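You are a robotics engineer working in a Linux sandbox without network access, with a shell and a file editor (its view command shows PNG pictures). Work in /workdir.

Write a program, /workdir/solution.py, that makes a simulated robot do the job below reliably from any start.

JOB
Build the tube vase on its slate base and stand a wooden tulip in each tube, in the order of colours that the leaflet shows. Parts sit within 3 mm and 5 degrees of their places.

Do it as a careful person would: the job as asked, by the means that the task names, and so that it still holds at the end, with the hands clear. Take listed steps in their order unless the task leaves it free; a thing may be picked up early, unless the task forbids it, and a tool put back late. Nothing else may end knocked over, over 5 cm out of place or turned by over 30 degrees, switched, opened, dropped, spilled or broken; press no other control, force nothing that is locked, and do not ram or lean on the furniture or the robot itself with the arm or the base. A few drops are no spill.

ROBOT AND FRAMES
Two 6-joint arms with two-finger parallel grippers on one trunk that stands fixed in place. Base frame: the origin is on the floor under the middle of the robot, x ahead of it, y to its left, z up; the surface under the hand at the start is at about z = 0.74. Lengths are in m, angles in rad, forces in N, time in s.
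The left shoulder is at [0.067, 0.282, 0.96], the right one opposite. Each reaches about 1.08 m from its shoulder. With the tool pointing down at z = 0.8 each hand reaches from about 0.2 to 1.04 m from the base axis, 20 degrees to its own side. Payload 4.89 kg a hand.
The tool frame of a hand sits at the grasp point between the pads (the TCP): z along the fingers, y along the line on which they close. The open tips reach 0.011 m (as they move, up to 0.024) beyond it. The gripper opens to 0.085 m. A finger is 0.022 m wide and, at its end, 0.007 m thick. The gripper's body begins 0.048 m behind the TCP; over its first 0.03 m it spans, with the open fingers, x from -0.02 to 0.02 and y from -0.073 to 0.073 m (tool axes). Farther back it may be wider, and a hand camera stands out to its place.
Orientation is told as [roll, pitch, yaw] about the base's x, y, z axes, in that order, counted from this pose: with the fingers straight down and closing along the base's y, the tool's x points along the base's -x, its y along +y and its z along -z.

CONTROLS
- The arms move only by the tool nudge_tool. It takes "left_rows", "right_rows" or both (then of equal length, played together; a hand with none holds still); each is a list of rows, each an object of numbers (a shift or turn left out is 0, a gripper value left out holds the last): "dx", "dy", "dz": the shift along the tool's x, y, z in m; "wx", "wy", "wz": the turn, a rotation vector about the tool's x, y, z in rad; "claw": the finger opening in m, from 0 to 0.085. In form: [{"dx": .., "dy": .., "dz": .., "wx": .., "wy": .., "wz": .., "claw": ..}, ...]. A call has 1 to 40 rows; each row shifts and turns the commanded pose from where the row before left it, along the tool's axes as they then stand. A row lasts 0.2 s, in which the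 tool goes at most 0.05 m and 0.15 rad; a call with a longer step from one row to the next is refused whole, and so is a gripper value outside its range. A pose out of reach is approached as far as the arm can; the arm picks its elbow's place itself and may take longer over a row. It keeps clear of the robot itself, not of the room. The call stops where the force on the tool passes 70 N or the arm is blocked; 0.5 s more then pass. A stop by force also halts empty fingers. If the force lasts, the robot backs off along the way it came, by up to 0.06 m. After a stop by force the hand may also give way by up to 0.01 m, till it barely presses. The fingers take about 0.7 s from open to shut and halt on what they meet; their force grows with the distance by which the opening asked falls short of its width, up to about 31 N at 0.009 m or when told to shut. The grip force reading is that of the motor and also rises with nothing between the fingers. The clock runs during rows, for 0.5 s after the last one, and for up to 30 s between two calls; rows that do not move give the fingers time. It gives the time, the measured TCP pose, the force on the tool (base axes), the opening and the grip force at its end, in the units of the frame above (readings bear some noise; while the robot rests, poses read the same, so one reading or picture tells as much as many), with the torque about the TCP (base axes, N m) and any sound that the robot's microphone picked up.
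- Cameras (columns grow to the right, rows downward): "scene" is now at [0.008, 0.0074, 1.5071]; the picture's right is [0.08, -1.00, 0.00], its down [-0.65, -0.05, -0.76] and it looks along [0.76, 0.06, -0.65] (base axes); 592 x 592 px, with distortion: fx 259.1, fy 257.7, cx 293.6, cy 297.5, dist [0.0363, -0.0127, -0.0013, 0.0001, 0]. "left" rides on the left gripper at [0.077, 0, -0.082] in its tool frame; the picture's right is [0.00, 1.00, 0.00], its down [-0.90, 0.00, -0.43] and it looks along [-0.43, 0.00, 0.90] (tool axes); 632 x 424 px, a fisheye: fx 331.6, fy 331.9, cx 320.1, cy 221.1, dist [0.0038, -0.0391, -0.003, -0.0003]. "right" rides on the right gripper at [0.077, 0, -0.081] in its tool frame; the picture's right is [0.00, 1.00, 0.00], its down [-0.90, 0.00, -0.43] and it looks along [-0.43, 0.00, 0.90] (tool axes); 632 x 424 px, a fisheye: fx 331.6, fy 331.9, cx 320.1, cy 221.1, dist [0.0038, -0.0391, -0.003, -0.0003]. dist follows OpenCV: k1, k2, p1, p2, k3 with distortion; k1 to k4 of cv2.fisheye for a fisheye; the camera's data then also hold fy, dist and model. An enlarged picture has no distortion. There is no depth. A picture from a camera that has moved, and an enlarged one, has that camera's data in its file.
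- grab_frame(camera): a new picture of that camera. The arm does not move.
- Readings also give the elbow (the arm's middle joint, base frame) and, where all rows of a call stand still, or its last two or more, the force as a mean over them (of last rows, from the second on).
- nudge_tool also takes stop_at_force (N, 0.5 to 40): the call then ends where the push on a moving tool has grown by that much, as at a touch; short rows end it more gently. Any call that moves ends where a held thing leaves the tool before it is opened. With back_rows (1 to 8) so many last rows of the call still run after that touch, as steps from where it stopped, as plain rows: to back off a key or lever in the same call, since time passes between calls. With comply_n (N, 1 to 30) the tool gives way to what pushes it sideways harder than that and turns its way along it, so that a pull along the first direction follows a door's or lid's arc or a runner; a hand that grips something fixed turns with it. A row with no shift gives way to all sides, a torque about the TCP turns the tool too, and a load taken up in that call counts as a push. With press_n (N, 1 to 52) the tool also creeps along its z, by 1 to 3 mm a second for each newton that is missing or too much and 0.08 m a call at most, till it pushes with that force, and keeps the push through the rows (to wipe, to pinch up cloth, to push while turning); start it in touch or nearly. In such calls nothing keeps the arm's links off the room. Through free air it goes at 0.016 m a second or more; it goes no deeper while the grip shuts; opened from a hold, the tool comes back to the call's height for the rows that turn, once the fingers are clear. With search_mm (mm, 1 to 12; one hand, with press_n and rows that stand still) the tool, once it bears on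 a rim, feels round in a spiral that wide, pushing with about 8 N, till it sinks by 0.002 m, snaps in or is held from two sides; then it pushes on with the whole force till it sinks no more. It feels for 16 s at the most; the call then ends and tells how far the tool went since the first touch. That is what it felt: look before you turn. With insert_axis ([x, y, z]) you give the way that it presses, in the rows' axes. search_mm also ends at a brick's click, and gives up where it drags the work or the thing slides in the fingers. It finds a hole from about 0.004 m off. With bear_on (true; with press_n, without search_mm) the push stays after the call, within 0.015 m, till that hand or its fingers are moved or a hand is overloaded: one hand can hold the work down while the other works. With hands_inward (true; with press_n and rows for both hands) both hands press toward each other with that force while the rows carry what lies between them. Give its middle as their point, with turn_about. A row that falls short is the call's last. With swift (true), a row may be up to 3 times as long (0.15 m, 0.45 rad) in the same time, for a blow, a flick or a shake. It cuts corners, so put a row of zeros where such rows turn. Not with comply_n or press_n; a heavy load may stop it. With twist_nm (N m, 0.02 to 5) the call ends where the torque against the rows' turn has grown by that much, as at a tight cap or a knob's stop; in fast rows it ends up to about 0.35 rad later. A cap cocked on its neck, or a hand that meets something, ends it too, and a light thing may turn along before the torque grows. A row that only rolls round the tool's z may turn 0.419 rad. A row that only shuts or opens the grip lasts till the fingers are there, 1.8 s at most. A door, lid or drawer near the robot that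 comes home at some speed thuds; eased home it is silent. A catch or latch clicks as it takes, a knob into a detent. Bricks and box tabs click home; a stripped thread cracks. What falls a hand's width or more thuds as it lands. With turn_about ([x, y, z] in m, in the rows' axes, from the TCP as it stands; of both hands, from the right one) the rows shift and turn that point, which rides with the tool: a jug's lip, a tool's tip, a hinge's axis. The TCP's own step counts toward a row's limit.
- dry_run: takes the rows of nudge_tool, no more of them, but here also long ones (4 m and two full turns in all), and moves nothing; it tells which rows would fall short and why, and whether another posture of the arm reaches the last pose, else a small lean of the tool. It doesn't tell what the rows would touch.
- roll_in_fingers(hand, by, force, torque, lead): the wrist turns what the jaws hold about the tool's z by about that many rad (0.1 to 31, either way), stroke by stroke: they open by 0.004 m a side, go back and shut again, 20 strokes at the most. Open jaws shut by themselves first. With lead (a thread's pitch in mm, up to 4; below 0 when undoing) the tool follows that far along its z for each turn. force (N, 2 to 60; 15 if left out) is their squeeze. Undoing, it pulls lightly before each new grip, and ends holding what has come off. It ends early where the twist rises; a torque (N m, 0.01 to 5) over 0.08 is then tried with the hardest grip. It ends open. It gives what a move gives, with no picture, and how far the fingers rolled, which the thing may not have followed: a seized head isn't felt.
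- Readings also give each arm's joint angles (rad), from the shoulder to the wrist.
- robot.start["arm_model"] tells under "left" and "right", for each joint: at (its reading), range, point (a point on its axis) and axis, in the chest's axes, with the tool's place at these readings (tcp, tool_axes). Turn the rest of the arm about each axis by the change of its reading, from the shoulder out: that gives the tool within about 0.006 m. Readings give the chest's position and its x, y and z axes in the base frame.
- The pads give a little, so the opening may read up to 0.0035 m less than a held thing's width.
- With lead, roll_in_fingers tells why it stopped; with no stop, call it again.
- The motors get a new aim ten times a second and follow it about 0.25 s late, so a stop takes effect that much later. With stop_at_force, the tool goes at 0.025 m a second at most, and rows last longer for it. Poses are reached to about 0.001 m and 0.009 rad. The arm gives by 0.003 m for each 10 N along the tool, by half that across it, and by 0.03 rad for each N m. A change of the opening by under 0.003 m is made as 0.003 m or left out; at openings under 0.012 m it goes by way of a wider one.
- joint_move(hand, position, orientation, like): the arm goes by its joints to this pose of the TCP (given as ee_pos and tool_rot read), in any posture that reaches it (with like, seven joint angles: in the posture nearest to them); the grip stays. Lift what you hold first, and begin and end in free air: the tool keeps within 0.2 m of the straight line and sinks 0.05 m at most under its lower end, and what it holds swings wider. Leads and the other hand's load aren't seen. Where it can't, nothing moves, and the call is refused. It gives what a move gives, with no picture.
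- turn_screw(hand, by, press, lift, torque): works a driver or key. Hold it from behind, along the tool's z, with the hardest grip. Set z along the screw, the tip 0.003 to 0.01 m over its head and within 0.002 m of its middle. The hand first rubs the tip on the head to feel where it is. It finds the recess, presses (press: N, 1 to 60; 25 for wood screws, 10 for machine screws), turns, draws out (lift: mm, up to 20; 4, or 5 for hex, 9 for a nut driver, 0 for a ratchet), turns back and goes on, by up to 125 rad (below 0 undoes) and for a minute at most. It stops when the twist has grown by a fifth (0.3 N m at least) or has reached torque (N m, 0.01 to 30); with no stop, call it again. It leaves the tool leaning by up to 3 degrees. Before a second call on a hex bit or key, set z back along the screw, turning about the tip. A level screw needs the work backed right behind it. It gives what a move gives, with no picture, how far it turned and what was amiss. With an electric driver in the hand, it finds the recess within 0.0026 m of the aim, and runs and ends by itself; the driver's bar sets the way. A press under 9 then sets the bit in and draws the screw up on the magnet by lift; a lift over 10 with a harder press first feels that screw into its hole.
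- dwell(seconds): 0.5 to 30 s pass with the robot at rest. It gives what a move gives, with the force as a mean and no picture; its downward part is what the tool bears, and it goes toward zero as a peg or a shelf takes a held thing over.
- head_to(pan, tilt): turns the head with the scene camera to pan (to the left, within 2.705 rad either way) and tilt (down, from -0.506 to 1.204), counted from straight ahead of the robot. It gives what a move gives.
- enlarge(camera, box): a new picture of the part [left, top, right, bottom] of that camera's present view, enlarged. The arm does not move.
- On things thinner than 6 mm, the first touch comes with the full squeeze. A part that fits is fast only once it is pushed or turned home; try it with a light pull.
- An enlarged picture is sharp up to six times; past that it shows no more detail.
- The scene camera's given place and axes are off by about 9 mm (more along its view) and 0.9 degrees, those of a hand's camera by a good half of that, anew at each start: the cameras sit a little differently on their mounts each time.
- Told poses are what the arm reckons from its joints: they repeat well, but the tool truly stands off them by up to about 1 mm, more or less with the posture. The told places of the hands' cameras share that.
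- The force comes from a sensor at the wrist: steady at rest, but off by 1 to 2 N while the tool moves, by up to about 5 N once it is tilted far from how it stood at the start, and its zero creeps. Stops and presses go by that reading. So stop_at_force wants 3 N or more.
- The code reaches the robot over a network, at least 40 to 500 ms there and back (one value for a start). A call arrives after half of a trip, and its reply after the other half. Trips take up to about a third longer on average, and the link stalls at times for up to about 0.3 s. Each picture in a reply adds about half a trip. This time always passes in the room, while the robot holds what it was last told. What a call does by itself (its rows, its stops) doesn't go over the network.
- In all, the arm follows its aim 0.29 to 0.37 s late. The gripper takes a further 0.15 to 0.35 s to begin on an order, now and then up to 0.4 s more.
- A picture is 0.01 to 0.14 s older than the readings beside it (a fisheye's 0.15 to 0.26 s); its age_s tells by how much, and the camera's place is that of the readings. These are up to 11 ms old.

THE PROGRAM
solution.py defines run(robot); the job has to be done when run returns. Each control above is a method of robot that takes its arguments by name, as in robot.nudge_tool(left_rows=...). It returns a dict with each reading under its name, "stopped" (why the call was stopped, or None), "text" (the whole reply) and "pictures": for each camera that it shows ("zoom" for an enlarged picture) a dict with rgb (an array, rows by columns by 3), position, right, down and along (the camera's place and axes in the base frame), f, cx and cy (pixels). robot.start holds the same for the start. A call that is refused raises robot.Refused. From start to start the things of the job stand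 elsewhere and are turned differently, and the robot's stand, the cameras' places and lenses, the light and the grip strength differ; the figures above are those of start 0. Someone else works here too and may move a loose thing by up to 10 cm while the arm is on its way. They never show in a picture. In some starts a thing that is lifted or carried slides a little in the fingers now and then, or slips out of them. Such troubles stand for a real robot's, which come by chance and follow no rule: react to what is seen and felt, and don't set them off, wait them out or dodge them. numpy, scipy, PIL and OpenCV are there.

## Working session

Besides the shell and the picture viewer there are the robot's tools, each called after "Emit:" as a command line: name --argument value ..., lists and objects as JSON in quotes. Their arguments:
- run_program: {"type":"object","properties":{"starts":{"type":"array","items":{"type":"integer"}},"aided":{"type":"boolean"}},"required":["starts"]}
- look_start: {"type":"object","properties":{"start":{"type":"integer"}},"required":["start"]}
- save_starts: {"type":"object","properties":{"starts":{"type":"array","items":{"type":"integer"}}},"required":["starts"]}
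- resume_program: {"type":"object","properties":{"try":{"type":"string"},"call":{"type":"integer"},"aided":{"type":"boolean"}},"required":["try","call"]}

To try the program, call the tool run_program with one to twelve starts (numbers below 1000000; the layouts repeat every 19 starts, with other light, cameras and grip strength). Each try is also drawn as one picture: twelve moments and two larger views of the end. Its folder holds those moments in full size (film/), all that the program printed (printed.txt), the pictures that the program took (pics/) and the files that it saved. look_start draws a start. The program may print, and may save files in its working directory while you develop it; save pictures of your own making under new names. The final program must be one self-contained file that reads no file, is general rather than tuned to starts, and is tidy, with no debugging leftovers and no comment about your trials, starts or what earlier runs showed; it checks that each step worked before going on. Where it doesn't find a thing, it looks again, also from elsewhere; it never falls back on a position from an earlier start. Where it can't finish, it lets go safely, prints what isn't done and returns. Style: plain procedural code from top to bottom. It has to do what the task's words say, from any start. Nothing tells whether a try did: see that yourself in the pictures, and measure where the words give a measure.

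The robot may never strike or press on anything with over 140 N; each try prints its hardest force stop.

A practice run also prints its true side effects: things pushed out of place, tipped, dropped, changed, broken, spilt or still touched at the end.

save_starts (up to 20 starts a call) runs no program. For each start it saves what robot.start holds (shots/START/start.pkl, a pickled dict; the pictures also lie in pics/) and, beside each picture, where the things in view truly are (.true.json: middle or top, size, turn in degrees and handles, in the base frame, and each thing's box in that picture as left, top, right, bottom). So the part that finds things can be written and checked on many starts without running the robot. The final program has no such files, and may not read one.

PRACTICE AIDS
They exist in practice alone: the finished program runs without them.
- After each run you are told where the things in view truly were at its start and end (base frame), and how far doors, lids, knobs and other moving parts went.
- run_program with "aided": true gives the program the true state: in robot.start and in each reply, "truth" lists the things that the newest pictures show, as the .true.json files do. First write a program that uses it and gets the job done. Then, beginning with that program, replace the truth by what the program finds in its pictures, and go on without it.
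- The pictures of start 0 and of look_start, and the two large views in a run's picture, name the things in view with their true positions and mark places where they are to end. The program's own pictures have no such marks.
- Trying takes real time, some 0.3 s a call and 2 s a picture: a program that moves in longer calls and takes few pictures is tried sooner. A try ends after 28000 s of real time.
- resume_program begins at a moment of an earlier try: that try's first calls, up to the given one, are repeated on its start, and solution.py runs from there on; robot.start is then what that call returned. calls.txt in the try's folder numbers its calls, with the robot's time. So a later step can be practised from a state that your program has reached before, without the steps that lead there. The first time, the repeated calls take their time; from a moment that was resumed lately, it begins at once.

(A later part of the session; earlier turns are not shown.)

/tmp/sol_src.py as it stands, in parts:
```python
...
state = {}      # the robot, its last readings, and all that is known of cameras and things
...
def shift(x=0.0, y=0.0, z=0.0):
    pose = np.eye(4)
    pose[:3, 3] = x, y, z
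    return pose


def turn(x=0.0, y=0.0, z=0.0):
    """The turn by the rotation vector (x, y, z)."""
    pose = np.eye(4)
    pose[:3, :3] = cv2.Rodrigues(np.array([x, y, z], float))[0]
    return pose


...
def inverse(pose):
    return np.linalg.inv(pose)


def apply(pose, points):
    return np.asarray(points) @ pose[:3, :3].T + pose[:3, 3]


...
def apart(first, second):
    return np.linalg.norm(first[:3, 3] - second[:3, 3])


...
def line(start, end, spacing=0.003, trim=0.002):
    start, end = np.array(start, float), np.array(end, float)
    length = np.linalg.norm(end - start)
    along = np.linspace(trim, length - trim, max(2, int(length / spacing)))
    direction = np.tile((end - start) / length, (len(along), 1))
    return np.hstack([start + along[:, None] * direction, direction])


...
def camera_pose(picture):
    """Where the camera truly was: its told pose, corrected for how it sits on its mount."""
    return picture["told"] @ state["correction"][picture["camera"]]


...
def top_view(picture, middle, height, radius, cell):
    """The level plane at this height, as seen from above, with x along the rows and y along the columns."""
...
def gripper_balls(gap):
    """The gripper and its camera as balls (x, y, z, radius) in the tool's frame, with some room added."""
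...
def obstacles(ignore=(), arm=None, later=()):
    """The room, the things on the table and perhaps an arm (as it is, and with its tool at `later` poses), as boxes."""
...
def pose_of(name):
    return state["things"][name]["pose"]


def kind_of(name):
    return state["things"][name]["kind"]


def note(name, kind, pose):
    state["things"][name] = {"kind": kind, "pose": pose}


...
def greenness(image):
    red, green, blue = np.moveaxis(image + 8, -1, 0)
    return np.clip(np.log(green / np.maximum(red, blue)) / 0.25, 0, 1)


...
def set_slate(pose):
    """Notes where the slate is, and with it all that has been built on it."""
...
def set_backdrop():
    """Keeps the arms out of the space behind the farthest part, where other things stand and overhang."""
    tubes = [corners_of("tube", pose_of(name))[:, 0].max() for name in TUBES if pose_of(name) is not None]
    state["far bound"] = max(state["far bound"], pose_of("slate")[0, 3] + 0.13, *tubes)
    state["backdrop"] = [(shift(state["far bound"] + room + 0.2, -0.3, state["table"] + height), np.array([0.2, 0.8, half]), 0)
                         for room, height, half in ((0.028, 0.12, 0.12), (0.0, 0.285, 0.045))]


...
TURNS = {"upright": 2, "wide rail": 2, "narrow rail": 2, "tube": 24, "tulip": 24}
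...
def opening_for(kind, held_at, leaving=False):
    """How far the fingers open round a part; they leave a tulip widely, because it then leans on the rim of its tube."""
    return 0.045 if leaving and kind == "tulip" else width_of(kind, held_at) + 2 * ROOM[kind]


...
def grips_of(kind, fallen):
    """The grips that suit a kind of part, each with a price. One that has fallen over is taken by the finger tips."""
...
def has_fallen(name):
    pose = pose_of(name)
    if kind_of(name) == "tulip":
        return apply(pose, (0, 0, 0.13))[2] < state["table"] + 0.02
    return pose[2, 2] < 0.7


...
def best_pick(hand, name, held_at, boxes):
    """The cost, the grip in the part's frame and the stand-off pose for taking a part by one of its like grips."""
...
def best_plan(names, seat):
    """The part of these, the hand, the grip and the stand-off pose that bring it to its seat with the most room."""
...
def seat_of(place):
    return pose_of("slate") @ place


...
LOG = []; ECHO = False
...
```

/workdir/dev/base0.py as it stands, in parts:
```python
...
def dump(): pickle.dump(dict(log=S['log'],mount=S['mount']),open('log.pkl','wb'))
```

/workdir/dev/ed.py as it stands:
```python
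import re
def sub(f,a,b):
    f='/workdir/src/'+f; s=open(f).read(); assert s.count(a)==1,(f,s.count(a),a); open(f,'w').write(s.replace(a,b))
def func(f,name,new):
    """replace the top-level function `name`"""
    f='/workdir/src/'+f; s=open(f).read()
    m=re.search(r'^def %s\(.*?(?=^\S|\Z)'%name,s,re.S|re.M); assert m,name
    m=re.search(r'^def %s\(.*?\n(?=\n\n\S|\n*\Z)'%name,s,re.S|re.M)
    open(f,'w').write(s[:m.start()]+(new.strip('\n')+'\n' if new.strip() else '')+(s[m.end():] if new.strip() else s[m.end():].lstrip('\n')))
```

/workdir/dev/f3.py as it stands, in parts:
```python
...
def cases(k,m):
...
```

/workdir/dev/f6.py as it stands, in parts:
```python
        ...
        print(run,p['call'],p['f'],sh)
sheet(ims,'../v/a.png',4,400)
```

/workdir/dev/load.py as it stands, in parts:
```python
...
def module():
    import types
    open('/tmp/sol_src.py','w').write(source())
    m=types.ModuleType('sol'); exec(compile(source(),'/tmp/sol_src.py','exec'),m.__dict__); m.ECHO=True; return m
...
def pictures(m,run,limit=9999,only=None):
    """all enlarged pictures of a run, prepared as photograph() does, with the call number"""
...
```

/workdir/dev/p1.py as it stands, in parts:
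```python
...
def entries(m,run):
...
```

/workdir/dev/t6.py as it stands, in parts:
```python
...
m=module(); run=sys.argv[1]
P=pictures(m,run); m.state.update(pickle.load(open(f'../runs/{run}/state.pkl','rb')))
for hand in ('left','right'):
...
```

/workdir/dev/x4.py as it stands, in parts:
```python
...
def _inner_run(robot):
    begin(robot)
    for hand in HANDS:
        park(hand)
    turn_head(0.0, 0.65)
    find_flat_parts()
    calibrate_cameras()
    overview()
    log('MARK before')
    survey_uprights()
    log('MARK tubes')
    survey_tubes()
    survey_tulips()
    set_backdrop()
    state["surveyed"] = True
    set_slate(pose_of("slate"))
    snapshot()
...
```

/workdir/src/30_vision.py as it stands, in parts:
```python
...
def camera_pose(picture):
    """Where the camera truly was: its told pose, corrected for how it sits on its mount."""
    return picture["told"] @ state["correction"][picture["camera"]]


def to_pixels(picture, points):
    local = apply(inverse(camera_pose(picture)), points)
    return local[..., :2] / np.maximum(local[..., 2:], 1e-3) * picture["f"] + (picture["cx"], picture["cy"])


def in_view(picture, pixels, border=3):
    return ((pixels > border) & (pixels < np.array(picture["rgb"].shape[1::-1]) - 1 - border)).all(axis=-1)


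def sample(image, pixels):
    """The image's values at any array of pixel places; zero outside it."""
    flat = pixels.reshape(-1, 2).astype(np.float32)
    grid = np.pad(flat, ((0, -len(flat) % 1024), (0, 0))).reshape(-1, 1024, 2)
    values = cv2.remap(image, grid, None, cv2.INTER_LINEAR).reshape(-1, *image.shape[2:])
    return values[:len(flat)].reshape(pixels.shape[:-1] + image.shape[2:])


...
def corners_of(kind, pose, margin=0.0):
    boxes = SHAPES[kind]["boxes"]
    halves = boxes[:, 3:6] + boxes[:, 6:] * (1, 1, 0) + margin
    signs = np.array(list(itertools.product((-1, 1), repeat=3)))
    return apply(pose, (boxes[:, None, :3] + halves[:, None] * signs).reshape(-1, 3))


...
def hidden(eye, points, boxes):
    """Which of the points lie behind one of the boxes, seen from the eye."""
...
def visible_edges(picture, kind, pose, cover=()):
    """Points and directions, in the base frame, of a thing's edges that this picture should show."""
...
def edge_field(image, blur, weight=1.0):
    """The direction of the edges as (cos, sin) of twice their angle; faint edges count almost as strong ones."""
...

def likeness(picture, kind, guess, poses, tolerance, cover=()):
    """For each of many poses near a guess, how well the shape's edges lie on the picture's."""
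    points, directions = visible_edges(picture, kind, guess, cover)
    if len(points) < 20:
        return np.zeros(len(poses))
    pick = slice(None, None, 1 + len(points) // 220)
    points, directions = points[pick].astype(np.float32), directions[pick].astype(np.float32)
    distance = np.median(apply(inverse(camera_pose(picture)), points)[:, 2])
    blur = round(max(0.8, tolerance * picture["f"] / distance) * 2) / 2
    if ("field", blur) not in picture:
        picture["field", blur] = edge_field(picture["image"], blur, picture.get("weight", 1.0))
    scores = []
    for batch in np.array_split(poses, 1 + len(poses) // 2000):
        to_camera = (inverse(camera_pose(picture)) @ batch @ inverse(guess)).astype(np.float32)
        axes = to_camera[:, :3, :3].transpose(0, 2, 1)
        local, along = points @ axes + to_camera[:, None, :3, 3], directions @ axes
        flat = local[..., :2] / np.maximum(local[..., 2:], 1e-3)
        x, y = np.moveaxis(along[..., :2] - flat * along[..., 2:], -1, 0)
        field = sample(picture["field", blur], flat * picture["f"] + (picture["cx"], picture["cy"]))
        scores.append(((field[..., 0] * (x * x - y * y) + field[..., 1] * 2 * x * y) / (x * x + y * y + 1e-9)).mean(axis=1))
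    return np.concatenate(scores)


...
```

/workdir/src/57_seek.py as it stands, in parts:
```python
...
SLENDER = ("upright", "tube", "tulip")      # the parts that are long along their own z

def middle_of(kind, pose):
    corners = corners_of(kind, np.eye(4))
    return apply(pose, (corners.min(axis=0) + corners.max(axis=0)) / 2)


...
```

```bash
cd /workdir/dev && cat > e1.py <<'P'
from load import *
for run,c0,c1 in (('010_start0',126,133),('012_start0',278,287),('012_start0',106,119),('018_start0',182,190),('018_start0',508,516)):
    log=pickle.load(open(f'/workdir/runs/{run}/rec.pkl','rb')); print(run)
    for i in range(c0,min(c1,len(log))):
        n,kw,r=log[i]
        if n!='nudge_tool': continue
        h='left' if 'left_rows' in kw else 'right'
        print('  ',i,h,len(kw[h+'_rows']),'t=%.1f'%r['time_s'],np.round(r[h+'_ee_pos'],3),np.round(r[h+'_tool_rot'],2),r[h+'_finger_gap'],r[h+'_grip_force'],r[h+'_wrist_force'],r[h+'_moment'],(r['stopped'] or '')[:60])
P
python e1.py
```

```text
010_start0
   126 left 2 t=205.3 [ 0.582 -0.009  0.792] [ 0.   -0.   -1.37] 0.0704 0.0 [-0.1, -0.3, -0.1] [0.07, -0.03, 0.01] 
   127 left 2 t=206.4 [ 0.582 -0.01   0.792] [ 0.    0.   -1.37] 0.0704 0.0 [0.0, 0.6, -0.2] [-0.05, -0.01, 0.01] 
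   128 left 2 t=207.6 [ 0.582 -0.01   0.792] [ 0.   -0.   -1.38] 0.0704 0.1 [0.1, 0.1, -0.4] [0.0, 0.01, 0.01] 
   129 left 2 t=208.7 [ 0.582 -0.009  0.791] [-0.    0.   -1.38] 0.0704 0.1 [-0.1, 0.1, 0.1] [0.02, -0.02, 0.02] 
   130 left 9 t=211.3 [ 0.582 -0.009  0.761] [-0.    0.   -1.38] 0.0704 0.0 [0.2, -0.3, -0.1] [0.06, 0.03, 0.03] 
   131 left 3 t=213.7 [ 0.582 -0.009  0.761] [-0.    0.   -1.38] 0.0561 30.5 [0.1, 0.4, -0.1] [-0.04, 0.06, 0.04] 
   132 left 4 t=215.3 [ 0.582 -0.009  0.792] [-0.    0.   -1.38] 0.0451 0.0 [0.3, -0.1, -0.7] [0.05, 0.03, 0.01] stopped in row 4 (left hand): the held thing left the tool; 
012_start0
   278 right 2 t=487.7 [ 0.9   -0.31   0.913] [ 0.   -0.7   0.01] 0.04 0.1 [0.8, -0.5, -1.0] [0.09, 0.0, 0.04] 
   280 right 2 t=489.1 [ 0.9   -0.312  0.913] [ 0.   -0.7   0.01] 0.04 0.0 [0.8, -1.0, -0.9] [0.15, 0.02, 0.08] 
   281 right 2 t=490.3 [ 0.899 -0.31   0.914] [ 0.  -0.7 -0. ] 0.04 0.1 [0.7, -1.1, -0.9] [0.17, 0.02, 0.1] 
   282 right 2 t=491.5 [ 0.9   -0.312  0.912] [ 0.  -0.7 -0. ] 0.04 0.0 [0.3, -1.2, -1.4] [0.17, -0.07, 0.1] 
   283 right 2 t=492.6 [ 0.899 -0.31   0.913] [ 0.  -0.7 -0. ] 0.04 0.0 [0.8, -1.3, -1.3] [0.18, -0.03, 0.11] 
   284 right 9 t=495.2 [ 0.899 -0.311  0.883] [ 0.  -0.7 -0. ] 0.04 0.1 [0.9, -1.0, -0.7] [0.15, 0.05, 0.08] 
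   285 right 3 t=496.9 [ 0.899 -0.311  0.883] [ 0.  -0.7 -0. ] 0.024 30.6 [0.4, -0.7, -0.7] [0.11, -0.02, 0.05] 
   286 right 5 t=498.5 [ 0.899 -0.311  0.928] [ 0.  -0.7 -0. ] 0.0 24.7 [0.7, -0.8, -1.1] [0.11, -0.02, 0.05] stopped in row 5 (right hand): the held thing left the tool;
012_start0
   106 right 2 t=177.4 [ 0.727 -0.254  0.894] [ 0.  -0.5  0. ] 0.0299 0.0 [0.9, -0.6, -0.8] [0.07, 0.06, 0.05] 
   107 right 9 t=179.9 [ 0.727 -0.254  0.864] [ 0.  -0.5  0. ] 0.0299 0.0 [0.5, -0.8, -0.5] [0.1, 0.03, 0.06] 
   108 right 3 t=181.9 [ 0.727 -0.254  0.864] [-0.  -0.5  0. ] 0.0121 31.0 [0.7, -1.8, -0.3] [0.0, 0.05, 0.04] 
   109 right 5 t=183.6 [ 0.727 -0.254  0.91 ] [ 0.  -0.5  0. ] 0.0121 31.4 [0.4, -1.0, -1.4] [0.13, -0.01, 0.06] 
   110 right 9 t=186.2 [ 0.82  -0.134  0.913] [-0.  -0.5  0.1] 0.0121 30.2 [0.6, -1.3, -1.0] [0.17, 0.03, 0.09] 
   111 left 20 t=191.3 [0.882 0.095 0.956] [-0.  -1.  -0.9] 0.0851 0.0 [1.8, -1.0, 1.1] [0.18, 0.21, -0.03] 
   114 right 4 t=194.0 [ 0.82  -0.135  0.882] [ 0.   -0.49  0.09] 0.0121 30.7 [0.9, -0.7, -1.0] [0.08, 0.08, 0.06] 
018_start0
   182 left 3 t=294.2 [ 0.691 -0.005  0.767] [ 0.  -0.2 -1.6] 0.042 30.4 [-0.1, -0.6, 0.2] [0.18, -0.01, 0.04] 
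   183 left 5 t=296.0 [ 0.69  -0.005  0.811] [ 0.   -0.2  -1.59] 0.042 30.0 [0.6, 0.5, -0.6] [-0.04, 0.07, -0.03] 
   184 left 7 t=298.1 [ 0.722 -0.005  0.949] [ 0.   -0.2  -1.48] 0.042 30.6 [0.2, -0.1, -1.1] [0.03, 0.01, -0.01] 
   186 left 5 t=300.2 [0.811 0.002 0.949] [ 0.   -0.2  -1.48] 0.042 30.1 [0.2, 0.1, -0.6] [0.02, 0.02, -0.01] 
   187 right 20 t=305.2 [ 0.623 -0.065  1.052] [ 0.42 -0.94 -0.21] 0.0851 0.0 [1.5, -1.9, -1.9] [0.23, -0.1, 0.28] 
018_start0
   508 left 2 t=854.8 [0.721 0.219 0.814] [0.   0.22 0.02] 0.0244 0.0 [-0.4, 0.0, -1.6] [0.0, 0.02, -0.03] 
   509 left 9 t=857.4 [0.721 0.219 0.784] [0.   0.22 0.02] 0.0244 0.0 [-0.6, 0.2, -0.7] [-0.01, -0.06, 0.0] 
   510 left 3 t=859.1 [0.721 0.219 0.784] [0.   0.22 0.02] 0.0077 30.7 [-0.4, 0.2, -1.1] [-0.01, -0.04, 0.01] 
   511 left 5 t=860.9 [0.721 0.219 0.829] [0.   0.22 0.02] 0.0077 30.9 [-0.3, 0.2, -2.2] [-0.04, 0.03, -0.04] 
   512 left 37 t=869.1 [0.79  0.049 1.078] [ 0.01 -1.35 -0.17] 0.0073 31.0 [1.7, -0.4, 0.7] [0.0, 0.18, 0.12] 
   513 right 18 t=873.7 [ 0.779 -0.162  1.142] [ 0.   -1.    0.89] 0.0851 0.1 [0.9, -1.4, -2.2] [0.37, -0.09, 0.24] 
```

```bash
cd /workdir && cp -r src src_v2 && cd dev && cat > /tmp/e.py <<'P'
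from ed import *
func('30_vision.py','likeness','''
def agreement(picture, points, directions, moves, tolerance):
    """For each move of these edge points, and for each point, how well it then lies on an edge of the picture."""
    distance = np.median(apply(inverse(camera_pose(picture)), points)[:, 2])
    blur = round(max(0.8, tolerance * picture["f"] / distance) * 2) / 2
    if ("field", blur) not in picture:
        picture["field", blur] = edge_field(picture["image"], blur, picture.get("weight", 1.0))
    to_camera = (inverse(camera_pose(picture)) @ moves).astype(np.float32)
    axes = to_camera[:, :3, :3].transpose(0, 2, 1)
    local, along = points.astype(np.float32) @ axes + to_camera[:, None, :3, 3], directions.astype(np.float32) @ axes
    flat = local[..., :2] / np.maximum(local[..., 2:], 1e-3)
    x, y = np.moveaxis(along[..., :2] - flat * along[..., 2:], -1, 0)
    field = sample(picture["field", blur], flat * picture["f"] + (picture["cx"], picture["cy"]))
    return (field[..., 0] * (x * x - y * y) + field[..., 1] * 2 * x * y) / (x * x + y * y + 1e-9)


def likeness(picture, kind, guess, poses, tolerance, cover=()):
    """For each of many poses near a guess, how well the shape's edges lie on the picture's."""
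    points, directions = visible_edges(picture, kind, guess, cover)
    if len(points) < 20:
        return np.zeros(len(poses))
    pick = slice(None, None, 1 + len(points) // 220)
    return np.concatenate([agreement(picture, points[pick], directions[pick], batch @ inverse(guess), tolerance).mean(axis=1)
                           for batch in np.array_split(poses, 1 + len(poses) // 2000)])
''')
sub('57_seek.py','''def middle_of(kind, pose):''','''# The least agreement of the edges at the low end, along the middle and at the high end of a thing that is really there.
EVIDENCE = {"upright": (0.07, 0.14, 0.04), "tube": (0.03, 0.06, 0.03), "tulip": (-0.1, 0.08, 0.05), "vase": (0.1, 0.08, 0.1)}


def evidence(pictures, kind, pose, cover):
    """How clearly the pictures show a thing in this pose, by the weakest of its ends, its middle and its colour; 1 is enough."""
    length = 2 if kind in SLENDER else 1
    ends, sections, values, tints = corners_of(kind, np.eye(4))[:, length], [], [], []
    for picture in pictures:
        points, directions = visible_edges(picture, kind, pose, cover)
        if len(points) >= 10:
            sections += list(np.digitize((apply(inverse(pose), points)[:, length] - ends.min()) / np.ptp(ends), (0.18, 0.8)))
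            values += list(agreement(picture, points, directions, np.eye(4)[None], 0.001)[0])
        if kind == "tulip":
            stem = apply(pose, [(0, 0, z) for z in np.arange(0.003, 0.2, 0.003)])
            shown = in_view(picture, to_pixels(picture, stem)) & ~hidden(camera_pose(picture)[:3, 3], stem, picture["cover"] + list(cover))
            tints += list(greenness(sample(picture["image"], to_pixels(picture, stem)))[shown] / 0.42)
    if len(values) < 30:
        return 0.0
    counts, sums = np.bincount(sections, minlength=3), np.bincount(sections, values, minlength=3)
    margins = [1 + 10 * (total / count - least) for total, count, least in zip(sums, counts, EVIDENCE.get(kind, (0.14,) * 3)) if count >= 15]
    log('   evidence', kind, np.round(sums / np.maximum(counts, 1), 2), counts, np.mean(tints) * 0.42 if tints else '')
    return min(margins + ([np.mean(tints)] if tints else []))


def middle_of(kind, pose):''')
P
PYTHONPATH=. python /tmp/e.py; cat > p4.py <<'P'
from p1 import *
def go(run):
    m=module(); m.ECHO=False; R=[]; rng=np.random.default_rng(1)
    for e,P in entries(m,run):
        kind=e['kind']
        if run=='018_start39' and e['call']>310: continue
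        R.append((e['tag'],kind,'true' if e['dist']<6.5 else 'real',run,e['call'],m.evidence(P,kind,e['pose'],e['cover']),m.LOG[-1]))
    return R
if __name__=='__main__':
    cv2.setNumThreads(1)
    R=sum(mp.Pool(2).map(go,sys.argv[1:]),[])
    for r in R:
        if (r[2]=='true' and r[5]<1.35) or r[2]=='real': print(r[:5],'%.2f'%r[5],r[6][14:])
P
OMP_NUM_THREADS=1 timeout 570 python p4.py 018_start0 018_start39 018_start44 018_start80
```

```text
('measure_hold', 'tulip', 'real', '018_start0', 515) 0.38  tulip [0.09 0.02 0] [51 98 0] 0.3215
('measure_hold', 'tulip', 'real', '018_start0', 520) 0.34  tulip [-0.04 0.01 0.11] [53 113 66] 0.2122
('measure_hold', 'tulip', 'real', '018_start0', 525) 0.26  tulip [-0 0.07 0.04] [51 116 66] 0.1087
('measure_hold', 'tulip', 'real', '018_start0', 529) 0.30  tulip [-0.02 0.02 0.1] [76 110 67] 0.1256
('measure_hold', 'tulip', 'real', '018_start0', 537) 0.00  tulip [-0.18 -0.02 0.2] [4 46 32] 0.3313
('is_seated', 'tulip', 'real', '018_start0', 542) 0.35  tulip [0 0.06 0.11] [0 73 97] 0.1463
('is_seated', 'tulip', 'true', '018_start0', 611) 1.31  tulip [0.04 0.16 0.19] [71 134 132] 0.5495
('is_seated', 'tulip', 'real', '018_start0', 620) 0.45  tulip [0.09 0.03 0.08] [16 174 192] 0.1877
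('spot', 'wide rail', 'real', '018_start39', 173) -0.42  wide rail [-0 0.32 0.23] [17 190 75] 
('measure_hold', 'wide rail', 'real', '018_start39', 186) -0.35  wide rail [0.01 0.21 0.21] [118 368 108] 
('measure_hold', 'wide rail', 'real', '018_start39', 189) -0.14  wide rail [0.03 0.23 0.21] [118 366 108] 
('measure_hold', 'wide rail', 'real', '018_start39', 196) -0.46  wide rail [-0.01 0.07 0.04] [82 331 86] 
('measure_vase', 'vase', 'true', '018_start39', 200) 0.30  vase [0.19 0.14 0.03] [26 118 238] 
('measure_hold', 'wide rail', 'real', '018_start39', 204) -0.24  wide rail [0.02 0.18 0.17] [128 329 108] 
('measure_vase', 'vase', 'true', '018_start39', 207) 0.54  vase [0.4 0.12 0.05] [34 101 250] 
('measure_hold', 'wide rail', 'real', '018_start39', 211) -0.51  wide rail [-0.01 0.18 0.17] [126 341 108] 
('measure_hold', 'wide rail', 'real', '018_start39', 214) -0.43  wide rail [-0 0.21 0.14] [128 334 108] 
('measure_hold', 'wide rail', 'real', '018_start39', 221) -0.67  wide rail [0.1 0.11 -0.03] [96 283 85] 
('spot', 'vase', 'true', '018_start39', 229) 0.59  vase [0.28 0.19 0.06] [1033 713 820] 
('spot', 'wide rail', 'real', '018_start39', 241) -0.45  wide rail [-0 0.09 0.1] [317 714 338] 
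('spot', 'tube', 'true', '018_start39', 250) 1.35  tube [0.08 0.09 0.13] [258 132 270] 
('measure_vase', 'vase', 'true', '018_start39', 302) 0.36  vase [0.35 0.26 0.04] [242 146 63] 
```

```bash
cd /workdir/dev && cat why.py; cat > f8.py <<'P'
# cache the true poses of the toppled things of run 017 together with the state
from f3 import *
def go(k):
    m=module(); m.ECHO=False; out=[]
    for name,kind,was,P,T,h in cases(k,m):
        m.state.update({'keep over':0.0,'far bound':0.0})
        for t in T[:1]:
            best=(-9,None)
            for yaw in np.radians(np.arange(0,360,2)):
                pose=m.shift(*t['centre'])@m.turn(z=yaw)@m.turn(x=np.radians(t['tilt']))@m.shift(z=-h)
                s=sum(m.likeness(p,kind,pose,pose[None],0.001)[0] for p in P)-(kind=='tube')*2*m.apart(pose,was)
                if s>best[0]: best=(s,pose)
            out.append((k,name,kind,best[1],was,pickle.loads(pickle.dumps({a:b for a,b in m.state.items() if a!='robot'}))))
    return out
if __name__=='__main__':
    cv2.setNumThreads(1)
    R=sum(mp.Pool(2).map(go,[61,62,64,65,67,68,69,70,71,73,74,75]),[]); pickle.dump(R,open('/workdir/dev/toppled.pkl','wb'))
    for r in R: print(r[:3],np.round(r[3][:3,3],3),np.round(r[3][:3,2],2),np.round(r[4][:3,3],3))
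P
OMP_NUM_THREADS=1 timeout 570 python f8.py
```

```text
import numpy as np
def why(m,hand,pose,balls,boxes):
    arm,strain=m.arm_balls(hand,pose[None]); out=['strain %.2f'%strain[0]]
    for nm,c,r in (('grip',m.apply(pose,balls[:,:3]),balls[:,3]),('arm',arm[0,:,:3],arm[0,:,3])):
        g=m.gaps_to(c,r,boxes); i,j=np.unravel_index(g.argmin(),g.shape)
        out.append(f'{nm} gap {g.min()*1000:.1f} box at {np.round(boxes[0][i][:3,3],3)} half {boxes[1][i]} ball {np.round(balls[j],3) if nm=="grip" else j}')
    print(' | '.join(out))
(61, 'tube 2', 'tube') [ 0.952 -0.368  0.752] [ 0.98 -0.21  0.  ] [ 0.916 -0.391  0.74 ]
(61, 'second upright', 'upright') [ 0.712 -0.334  0.817] [-0.79  0.03 -0.62] [ 0.733 -0.336  0.772]
(61, 'tulip 3', 'tulip') [0.596 0.417 0.781] [ 0.99 -0.1  -0.05] [0.611 0.402 0.769]
(62, 'tube 1', 'tube') [ 0.64  -0.325  0.752] [-0.07  1.    0.  ] [ 0.678 -0.303  0.739]
(62, 'second upright', 'upright') [ 0.717 -0.379  0.778] [0.03 1.   0.  ] [ 0.732 -0.335  0.771]
(62, 'tulip 3', 'tulip') [0.589 0.428 0.78 ] [ 1.   -0.07 -0.05] [0.609 0.412 0.768]
(64, 'tube 2', 'tube') [0.637 0.023 0.764] [0.85 0.53 0.  ] [ 0.636 -0.021  0.741]
(64, 'second upright', 'upright') [ 0.828 -0.326  0.778] [0. 1. 0.] [ 0.832 -0.286  0.774]
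(64, 'tulip 3', 'tulip') [0.667 0.472 0.776] [ 1.   -0.   -0.03] [0.655 0.453 0.77 ]
(65, 'tube 1', 'tube') [ 1.002 -0.225  0.753] [0.62 0.79 0.02] [ 1.015 -0.212  0.74 ]
(65, 'second upright', 'upright') [ 0.648 -0.325  0.746] [-0.03 -1.    0.  ] [ 0.714 -0.328  0.774]
(65, 'tulip 3', 'tulip') [0.598 0.435 0.751] [0.98 0.17 0.02] [0.625 0.424 0.771]
(67, 'tube 2', 'tube') [ 0.88  -0.066  0.752] [1.   0.07 0.  ] [ 0.892 -0.064  0.74 ]
(67, 'second upright', 'upright') [ 0.789 -0.22   0.778] [ 0.69 -0.72  0.  ] [ 0.731 -0.335  0.773]
(67, 'tulip 3', 'tulip') [0.623 0.318 0.77 ] [1.   0.03 0.  ] [0.622 0.418 0.768]
(68, 'tube 2', 'tube') [ 0.629 -0.342  0.752] [0.24 0.97 0.  ] [ 0.629 -0.331  0.74 ]
(68, 'second upright', 'upright') [ 0.675 -0.33   0.752] [-0.82  0.47  0.33] [ 0.731 -0.336  0.773]
(68, 'tulip 3', 'tulip') [0.596 0.4   0.781] [ 0.99  0.1  -0.05] [0.616 0.414 0.769]
(69, 'tube 2', 'tube') [ 0.564 -0.296  0.752] [ 0.85 -0.53  0.  ] [ 0.622 -0.235  0.74 ]
(69, 'first upright', 'upright') [ 0.754 -0.246  0.778] [-0.03  1.    0.  ] [ 0.732 -0.254  0.773]
(70, 'tube 2', 'tube') [ 0.709 -0.294  0.752] [-0.64  0.77  0.  ] [ 0.704 -0.287  0.74 ]
(71, 'tube 2', 'tube') [ 0.948 -0.091  0.752] [0.81 0.59 0.  ] [ 0.914 -0.029  0.74 ]
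(71, 'first upright', 'upright') [ 0.749 -0.261  0.778] [0.14 0.99 0.  ] [ 0.732 -0.255  0.773]
(71, 'tulip 3', 'tulip') [0.56  0.419 0.778] [ 1.   -0.   -0.03] [0.566 0.398 0.77 ]
(73, 'tube 1', 'tube') [ 0.909 -0.404  0.752] [-0.85 -0.53  0.  ] [ 0.9   -0.402  0.74 ]
(73, 'first upright', 'upright') [ 0.729 -0.253  0.778] [-0.03  1.    0.  ] [ 0.733 -0.256  0.773]
(75, 'tube 1', 'tube') [ 0.749 -0.493  0.751] [-0.56 -0.77  0.29] [ 0.74  -0.465  0.74 ]
(75, 'second upright', 'upright') [ 0.703 -0.338  0.811] [-0.82  0.14 -0.56] [ 0.733 -0.336  0.773]
(75, 'tulip 3', 'tulip') [0.573 0.428 0.771] [ 1.   -0.03 -0.02] [0.596 0.426 0.769]
```

```bash
cd /workdir/dev && cat > f9.py <<'P'
# plans for toppled things
from load import *
import multiprocessing as mp, time
from why import why
R=pickle.load(open('/workdir/dev/toppled.pkl','rb'))
def prepare(m,r):
    k,name,kind,pose,was,st=r; m.state.update(pickle.loads(pickle.dumps(st)))
    m.note(name,kind,pose); m.state['places']={}
    for title,kd,place in m.STEPS:
        if kd==kind: break
        n=[n for n in m.state['things'] if m.kind_of(n)==kd and n not in m.state['places']][0]; m.state['places'][n]=place
    m.set_slate(m.pose_of('slate')); m.set_backdrop()
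    return [s for s in m.STEPS if s[1]==kind]
def go(i):
    m=module(); m.ECHO=False; k,name,kind,pose,was,st=R[i]; todo=prepare(m,R[i]); res=[]; t0=time.time()
    for title,kd,place in (todo[0],todo[-1]):
        p=m.best_plan([name],m.seat_of(place)); res.append('NONE' if p is None else p[1][0]+'%.1f'%float(m.LOG[-1].split()[2]))
    picks=min((m.best_pick(h,name,g,m.obstacles([name]))[0],h[0]) for h in m.HANDS for g,_ in m.grips_of(kind,m.has_fallen(name)))
    return f"{i} {k} {kind} {np.round(m.middle_of(kind,pose),3)} axis {np.round(pose[:3,2],2)} {res} pick alone {picks[0]:.1f}{picks[1]} {time.time()-t0:.0f}s"
if __name__=='__main__':
    cv2.setNumThreads(1)
    for l in mp.Pool(2).imap(go,[i for i in range(len(R)) if R[i][2] in sys.argv[1]]): print(l,flush=True)
P
OMP_NUM_THREADS=1 timeout 570 python f9.py tube,upright,tulip
```

```text
0 61 tube [ 1.019 -0.382  0.752] axis [ 0.98 -0.21  0.  ] ['NONE', 'NONE'] pick alone infl 1s
1 61 upright [ 0.672 -0.333  0.786] axis [-0.79  0.03 -0.62] ['NONE', 'NONE'] pick alone infl 0s
2 61 tulip [0.72  0.404 0.774] axis [ 0.99 -0.1  -0.05] ['l0.9', 'l0.8'] pick alone 0.4l 1s
3 62 tube [ 0.635 -0.256  0.752] axis [-0.07  1.    0.  ] ['r0.9', 'r1.0'] pick alone 0.3r 1s
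4 62 upright [ 0.719 -0.329  0.778] axis [0.03 1.   0.  ] ['NONE', 'NONE'] pick alone infl 0s
5 62 tulip [0.713 0.419 0.773] axis [ 1.   -0.07 -0.05] ['l1.0', 'l0.9'] pick alone 0.4l 1s
6 64 tube [0.696 0.06  0.764] axis [0.85 0.53 0.  ] ['l0.9', 'l0.8'] pick alone 0.1l 1s
7 64 upright [ 0.828 -0.276  0.778] axis [0. 1. 0.] ['NONE', 'NONE'] pick alone infl 0s
8 64 tulip [0.791 0.472 0.772] axis [ 1.   -0.   -0.03] ['l1.0', 'l0.9'] pick alone 0.4l 1s
9 65 tube [ 1.044 -0.171  0.754] axis [0.62 0.79 0.02] ['NONE', 'NONE'] pick alone infl 1s
10 65 upright [ 0.646 -0.375  0.746] axis [-0.03 -1.    0.  ] ['NONE', 'NONE'] pick alone infl 0s
11 65 tulip [0.721 0.457 0.753] axis [0.98 0.17 0.02] ['NONE', 'NONE'] pick alone infl 1s
12 67 tube [ 0.949 -0.061  0.752] axis [1.   0.07 0.  ] ['NONE', 'NONE'] pick alone infl 1s
13 67 upright [ 0.824 -0.256  0.778] axis [ 0.69 -0.72  0.  ] ['NONE', 'NONE'] pick alone infl 0s
14 67 tulip [0.747 0.322 0.77 ] axis [1.   0.03 0.  ] ['l0.7', 'l0.7'] pick alone 0.1l 1s
15 68 tube [ 0.646 -0.275  0.752] axis [0.24 0.97 0.  ] ['NONE', 'NONE'] pick alone infl 1s
16 68 upright [ 0.634 -0.306  0.768] axis [-0.82  0.47  0.33] ['r1.3', 'NONE'] pick alone 1.1r 0s
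17 68 tulip [0.72  0.413 0.774] axis [ 0.99  0.1  -0.05] ['l1.0', 'l0.9'] pick alone 0.4l 1s
18 69 tube [ 0.623 -0.333  0.752] axis [ 0.85 -0.53  0.  ] ['NONE', 'NONE'] pick alone infl 1s
19 69 upright [ 0.752 -0.196  0.778] axis [-0.03  1.    0.  ] ['r0.3', 'r0.4'] pick alone 0.1r 0s
20 70 tube [ 0.665 -0.241  0.752] axis [-0.64  0.77  0.  ] ['NONE', 'NONE'] pick alone infl 1s
21 71 tube [ 1.004 -0.05   0.752] axis [0.81 0.59 0.  ] ['NONE', 'NONE'] pick alone infl 1s
22 71 upright [ 0.756 -0.211  0.778] axis [0.14 0.99 0.  ] ['r0.4', 'r0.6'] pick alone 0.2r 0s
23 71 tulip [0.684 0.419 0.774] axis [ 1.   -0.   -0.03] ['l1.0', 'l0.9'] pick alone 0.4l 1s
24 73 tube [ 0.85  -0.441  0.752] axis [-0.85 -0.53  0.  ] ['r1.6', 'r1.6'] pick alone 1.0r 1s
25 73 upright [ 0.727 -0.203  0.778] axis [-0.03  1.    0.  ] ['r0.3', 'r0.4'] pick alone 0.1r 0s
26 75 tube [ 0.71  -0.546  0.771] axis [-0.56 -0.77  0.29] ['r0.8', 'r0.9'] pick alone 0.3r 1s
27 75 upright [ 0.662 -0.331  0.783] axis [-0.82  0.14 -0.56] ['NONE', 'l3.8'] pick alone 1.9l 0s
28 75 tulip [0.697 0.424 0.769] axis [ 1.   -0.03 -0.02] ['l1.1', 'l1.0'] pick alone 0.5l 1s
```

```bash
cd /workdir/dev && cat > f10.py <<'P'
from f9 import *
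m=module(); m.ECHO=False
for i in eval(sys.argv[1]):
    k,name,kind,pose,was,st=R[i]; prepare(m,R[i]); boxes=m.obstacles([name]); print('==',i,k,kind,np.round(m.middle_of(kind,pose),3),np.round(pose[:3,2],2),'table %.4f'%m.state['table'],'far %.3f'%m.state['far bound'])
    G=m.grips_of(kind,m.has_fallen(name))
    for g,_ in (G[0],G[-1]):
        best=min((m.turn(z=2*np.pi*s/m.TURNS[kind])@g for s in range(m.TURNS[kind])),key=lambda t:(pose@t)[2,2])
        for h in m.HANDS:
            if h=='left' and pose[1,3]<-0.25 or h=='right' and pose[1,3]>0.25: continue
            print(h[0],end=' '); why(m,h,pose@best,m.gripper_balls(m.opening_for(kind,g)),boxes)
P
OMP_NUM_THREADS=1 python f10.py "[0,1,4,7,9,10,11,12,13,15,18,20,21]" | sed 's/  */ /g' | cut -c1-190
```

```text
== 0 61 tube [ 1.019 -0.382 0.752] [ 0.98 -0.21 0. ] table 0.7395 far 1.089
r strain 7.06 | grip gap -48.0 box at [ 1.317 -0.3 0.86 ] half [0.2 0.8 0.12] ball [ 0. 0. -0.105 0.048] | arm gap -62.0 box at [ 1.317 -0.3 0.86 ] half [0.2 0.8 0.12] ball 0
r strain 4.47 | grip gap -48.0 box at [ 1.317 -0.3 0.86 ] half [0.2 0.8 0.12] ball [ 0. 0. -0.175 0.048] | arm gap -62.0 box at [ 1.289 -0.3 1.025] half [0.2 0.8 0.045] ball 0
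== 1 61 upright [ 0.672 -0.333 0.786] [-0.79 0.03 -0.62] table 0.7395 far 0.970
r strain 1.63 | grip gap -3.6 box at [ 1.1 -0.5 0.54] half [0.65 1.5 0.2 ] ball [ 0. 0. -0.105 0.048] | arm gap -1.8 box at [ 1.1 -0.5 0.54] half [0.65 1.5 0.2 ] ball 2
r strain 1.57 | grip gap -4.8 box at [ 0.658 -0.353 0.809] half [0. 0. 0.069] ball [0.007 0.032 0.016 0.005] | arm gap 88.9 box at [ 1.1 -0.5 0.54] half [0.65 1.5 0.2 ] ball 3
== 4 62 upright [ 0.719 -0.329 0.778] [0.03 1. 0. ] table 0.7389 far 0.976
r strain 0.17 | grip gap -16.0 box at [ 0.732 -0.255 0.837] half [0.019 0.006 0.03 ] ball [ 0.008 -0.022 -0.06 0.016] | arm gap 50.8 box at [ 0.732 -0.255 0.876] half [0.01 0.006 0.009] ball
r strain 0.00 | grip gap -11.3 box at [ 0.732 -0.255 0.876] half [0.01 0.006 0.009] ball [ 0. 0. -0.105 0.048] | arm gap 91.8 box at [ 0.732 -0.255 0.876] half [0.01 0.006 0.009] ball 0
== 7 64 upright [ 0.828 -0.276 0.778] [0. 1. 0.] table 0.7407 far 1.044
r strain 0.17 | grip gap -16.0 box at [ 0.832 -0.206 0.84 ] half [0.019 0.006 0.03 ] ball [ 0.008 -0.022 -0.06 0.016] | arm gap 45.6 box at [ 0.832 -0.206 0.879] half [0.01 0.006 0.009] ball
r strain 0.00 | grip gap -16.0 box at [ 0.832 -0.206 0.879] half [0.01 0.006 0.009] ball [ 0. 0. -0.105 0.048] | arm gap 89.3 box at [ 0.832 -0.206 0.879] half [0.01 0.006 0.009] ball 0
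== 9 65 tube [ 1.044 -0.171 0.754] [0.62 0.79 0.02] table 0.7403 far 1.096
l strain 7.06 | grip gap -48.0 box at [ 1.324 -0.3 0.86 ] half [0.2 0.8 0.12] ball [ 0. 0. -0.105 0.048] | arm gap -62.0 box at [ 1.324 -0.3 0.86 ] half [0.2 0.8 0.12] ball 0
r strain 7.31 | grip gap -48.0 box at [ 1.324 -0.3 0.86 ] half [0.2 0.8 0.12] ball [ 0. 0. -0.105 0.048] | arm gap -62.0 box at [ 1.324 -0.3 0.86 ] half [0.2 0.8 0.12] ball 0
l strain 6.40 | grip gap -44.9 box at [ 1.296 -0.3 1.025] half [0.2 0.8 0.045] ball [ 0. 0. -0.21 0.048] | arm gap -62.0 box at [ 1.296 -0.3 1.025] half [0.2 0.8 0.045] ball 0
r strain 5.13 | grip gap -44.9 box at [ 1.296 -0.3 1.025] half [0.2 0.8 0.045] ball [ 0. 0. -0.21 0.048] | arm gap -62.0 box at [ 1.296 -0.3 1.025] half [0.2 0.8 0.045] ball 0
== 10 65 upright [ 0.646 -0.375 0.746] [-0.03 -1. 0. ] table 0.7403 far 1.006
r strain 0.00 | grip gap -12.1 box at [ 0.747 -0.306 0.756] half [0.068 0.12 0.016] ball [-0.005 0.039 -0.02 0.014] | arm gap 118.7 box at [ 1.1 -0.5 0.54] half [0.65 1.5 0.2 ] ball 0
r strain 0.00 | grip gap -2.6 box at [ 0.6 -0.371 0.809] half [0. 0. 0.069] ball [ 0.005 -0.049 -0.034 0.015] | arm gap 71.2 box at [ 0.6 -0.371 0.809] half [0. 0. 0.069] ball 2
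== 11 65 tulip [0.721 0.457 0.753] [0.98 0.17 0.02] table 0.7403 far 0.915
l strain 0.00 | grip gap 4.1 box at [ 1.1 -0.5 0.54] half [0.65 1.5 0.2 ] ball [-0.007 0.016 0.02 0.005] | arm gap -62.0 box at [0.5 0.765 1. ] half [1.5 0.2 1. ] ball 5
l strain 0.00 | grip gap 2.5 box at [0.731 0.305 0.744] half [0.112 0.127 0.004] ball [ 0.007 -0.016 0.02 0.005] | arm gap -62.0 box at [0.5 0.765 1. ] half [1.5 0.2 1. ] ball 5
== 12 67 tube [ 0.949 -0.061 0.752] [1. 0.07 0. ] table 0.7399 far 1.019
l strain 7.62 | grip gap -48.0 box at [ 1.247 -0.3 0.86 ] half [0.2 0.8 0.12] ball [ 0. 0. -0.105 0.048] | arm gap -62.0 box at [ 1.247 -0.3 0.86 ] half [0.2 0.8 0.12] ball 0
r strain 6.97 | grip gap -48.0 box at [ 1.247 -0.3 0.86 ] half [0.2 0.8 0.12] ball [ 0. 0. -0.105 0.048] | arm gap -62.0 box at [ 1.247 -0.3 0.86 ] half [0.2 0.8 0.12] ball 0
l strain 5.27 | grip gap -48.0 box at [ 1.247 -0.3 0.86 ] half [0.2 0.8 0.12] ball [ 0. 0. -0.175 0.048] | arm gap -62.0 box at [ 1.219 -0.3 1.025] half [0.2 0.8 0.045] ball 0
r strain 4.41 | grip gap -48.0 box at [ 1.247 -0.3 0.86 ] half [0.2 0.8 0.12] ball [ 0. 0. -0.175 0.048] | arm gap -62.0 box at [ 1.219 -0.3 1.025] half [0.2 0.8 0.045] ball 0
== 13 67 upright [ 0.824 -0.256 0.778] [ 0.69 -0.72 0. ] table 0.7399 far 0.934
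l strain 8.70 | grip gap -45.1 box at [ 1.162 -0.3 0.86 ] half [0.2 0.8 0.12] ball [ 0. 0. -0.21 0.048] | arm gap -62.0 box at [ 1.162 -0.3 0.86 ] half [0.2 0.8 0.12] ball 0
r strain 1.61 | grip gap -45.1 box at [ 1.162 -0.3 0.86 ] half [0.2 0.8 0.12] ball [ 0. 0. -0.21 0.048] | arm gap -62.0 box at [ 1.162 -0.3 0.86 ] half [0.2 0.8 0.12] ball 0
l strain 4.45 | grip gap -14.0 box at [ 0.884 -0.277 0.809] half [0. 0. 0.069] ball [ 0. 0. -0.105 0.048] | arm gap 10.6 box at [ 1.134 -0.3 1.025] half [0.2 0.8 0.045] ball 1
r strain 0.00 | grip gap -14.0 box at [ 0.884 -0.277 0.809] half [0. 0. 0.069] ball [ 0. 0. -0.105 0.048] | arm gap 10.6 box at [ 1.134 -0.3 1.025] half [0.2 0.8 0.045] ball 1
== 15 68 tube [ 0.646 -0.275 0.752] [0.24 0.97 0. ] table 0.7403 far 0.981
r strain 0.00 | grip gap -7.6 box at [ 0.765 -0.317 0.756] half [0.068 0.12 0.016] ball [-0.005 -0.031 -0.017 0.014] | arm gap 65.8 box at [0.818 0.003 0.866] half [0.021 0.154 0.006] ball 0
r strain 0.00 | grip gap -1.6 box at [ 0.765 -0.317 0.756] half [0.068 0.12 0.016] ball [-0.005 -0.031 -0.017 0.014] | arm gap 114.9 box at [ 0.809 -0.181 0.809] half [0. 0. 0.069] ball 0
== 18 69 tube [ 0.623 -0.333 0.752] [ 0.85 -0.53 0. ] table 0.7404 far 0.935
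r strain 0.00 | grip gap -7.7 box at [ 0.765 -0.315 0.756] half [0.068 0.12 0.016] ball [-0.005 0.031 -0.017 0.014] | arm gap 54.5 box at [ 1.135 -0.3 1.025] half [0.2 0.8 0.045] ball 1
r strain 0.00 | grip gap -4.9 box at [ 0.586 -0.337 0.809] half [0. 0. 0.069] ball [ 0.083 0. -0.093 0.033] | arm gap 91.5 box at [ 0.586 -0.337 0.809] half [0. 0. 0.069] ball 3
== 20 70 tube [ 0.665 -0.241 0.752] [-0.64 0.77 0. ] table 0.7399 far 0.999
r strain 0.00 | grip gap -16.8 box at [ 0.614 -0.176 0.809] half [0. 0. 0.069] ball [ 0.083 0. -0.093 0.033] | arm gap 78.5 box at [ 0.614 -0.176 0.809] half [0. 0. 0.069] ball 5
r strain 0.05 | grip gap -48.0 box at [ 0.614 -0.176 0.809] half [0. 0. 0.069] ball [ 0. 0. -0.105 0.048] | arm gap 66.6 box at [ 0.614 -0.176 0.809] half [0. 0. 0.069] ball 0
== 21 71 tube [ 1.004 -0.05 0.752] [0.81 0.59 0. ] table 0.7404 far 1.067
l strain 6.80 | grip gap -48.0 box at [ 1.295 -0.3 0.86 ] half [0.2 0.8 0.12] ball [ 0. 0. -0.105 0.048] | arm gap -62.0 box at [ 1.295 -0.3 0.86 ] half [0.2 0.8 0.12] ball 0
r strain 8.18 | grip gap -48.0 box at [ 1.295 -0.3 0.86 ] half [0.2 0.8 0.12] ball [ 0. 0. -0.105 0.048] | arm gap -62.0 box at [ 1.295 -0.3 0.86 ] half [0.2 0.8 0.12] ball 0
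l strain 5.28 | grip gap -46.1 box at [ 1.295 -0.3 0.86 ] half [0.2 0.8 0.12] ball [ 0. 0. -0.21 0.048] | arm gap -62.0 box at [ 1.267 -0.3 1.025] half [0.2 0.8 0.045] ball 0
r strain 5.61 | grip gap -46.1 box at [ 1.295 -0.3 0.86 ] half [0.2 0.8 0.12] ball [ 0. 0. -0.21 0.048] | arm gap -62.0 box at [ 1.267 -0.3 1.025] half [0.2 0.8 0.045] ball 0
```

```bash
cd /workdir/dev && cat sheet.py; cat > v2.py <<'P'
from load import *
from sheet import sheet
m=module(); ims=[]
for k in (61,62,64,65,67,68,69,70,71,73,74,75):
    run=f'017_start{k}'; c=int([l for l in open(f'../runs/{run}/log.txt') if 'MARK before' in l][0].split()[0][1:])
    P=pictures(m,run,c,only=[c-2]); m.state['correction']=pickle.load(open(f'../runs/{run}/state.pkl','rb'))['correction']
    im,ins,pts=m.top_view(P[0],np.array([0.78,0.0]),0.74,0.6,0.002)
    im=np.ascontiguousarray(im[::-1,::-1,::-1][130:480]).astype(np.uint8)
    for x in (0.5,0.6,0.7,0.8,0.9,1.0): cv2.line(im,(0,int(170-(x-0.78)/0.002)),(12,int(170-(x-0.78)/0.002)),(0,255,255),1)
    f=lambda x,y:(int(300-y/0.002),int(170-(x-0.78)/0.002))
    cv2.rectangle(im,f(0.55,-0.4),f(0.9,0.17),(255,0,255),1); cv2.putText(im,str(k),(15,20),0,0.7,(0,255,255),2); ims.append(im)
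cv2.imwrite('../v/a.png',np.vstack([np.hstack(ims[i:i+3]) for i in range(0,12,3)]))
P
OMP_NUM_THREADS=1 python v2.py
```

```text
import sys,pickle,cv2,numpy as np
def sheet(ims,out,cols=3,size=520):
    ims=[cv2.resize(x,(size,int(size*x.shape[0]/x.shape[1])),interpolation=cv2.INTER_AREA if x.shape[1]>size else cv2.INTER_CUBIC) for x in ims]
    H=max(x.shape[0] for x in ims)
    ims=[np.pad(x,((0,H-x.shape[0]),(0,0),(0,0))) for x in ims]
    while len(ims)%cols: ims.append(ims[0]*0)
    cv2.imwrite(out,np.vstack([np.hstack(ims[i:i+cols]) for i in range(0,len(ims),cols)]))
if __name__=='__main__':
    L=pickle.load(open(sys.argv[1],'rb'))['log']
    idx=eval(sys.argv[2]); 
    sheet([L[i]['pic']['rgb'][:,:,::-1] for i in idx],'/workdir/v/a.png',int(sys.argv[3]),int(sys.argv[4]))
```

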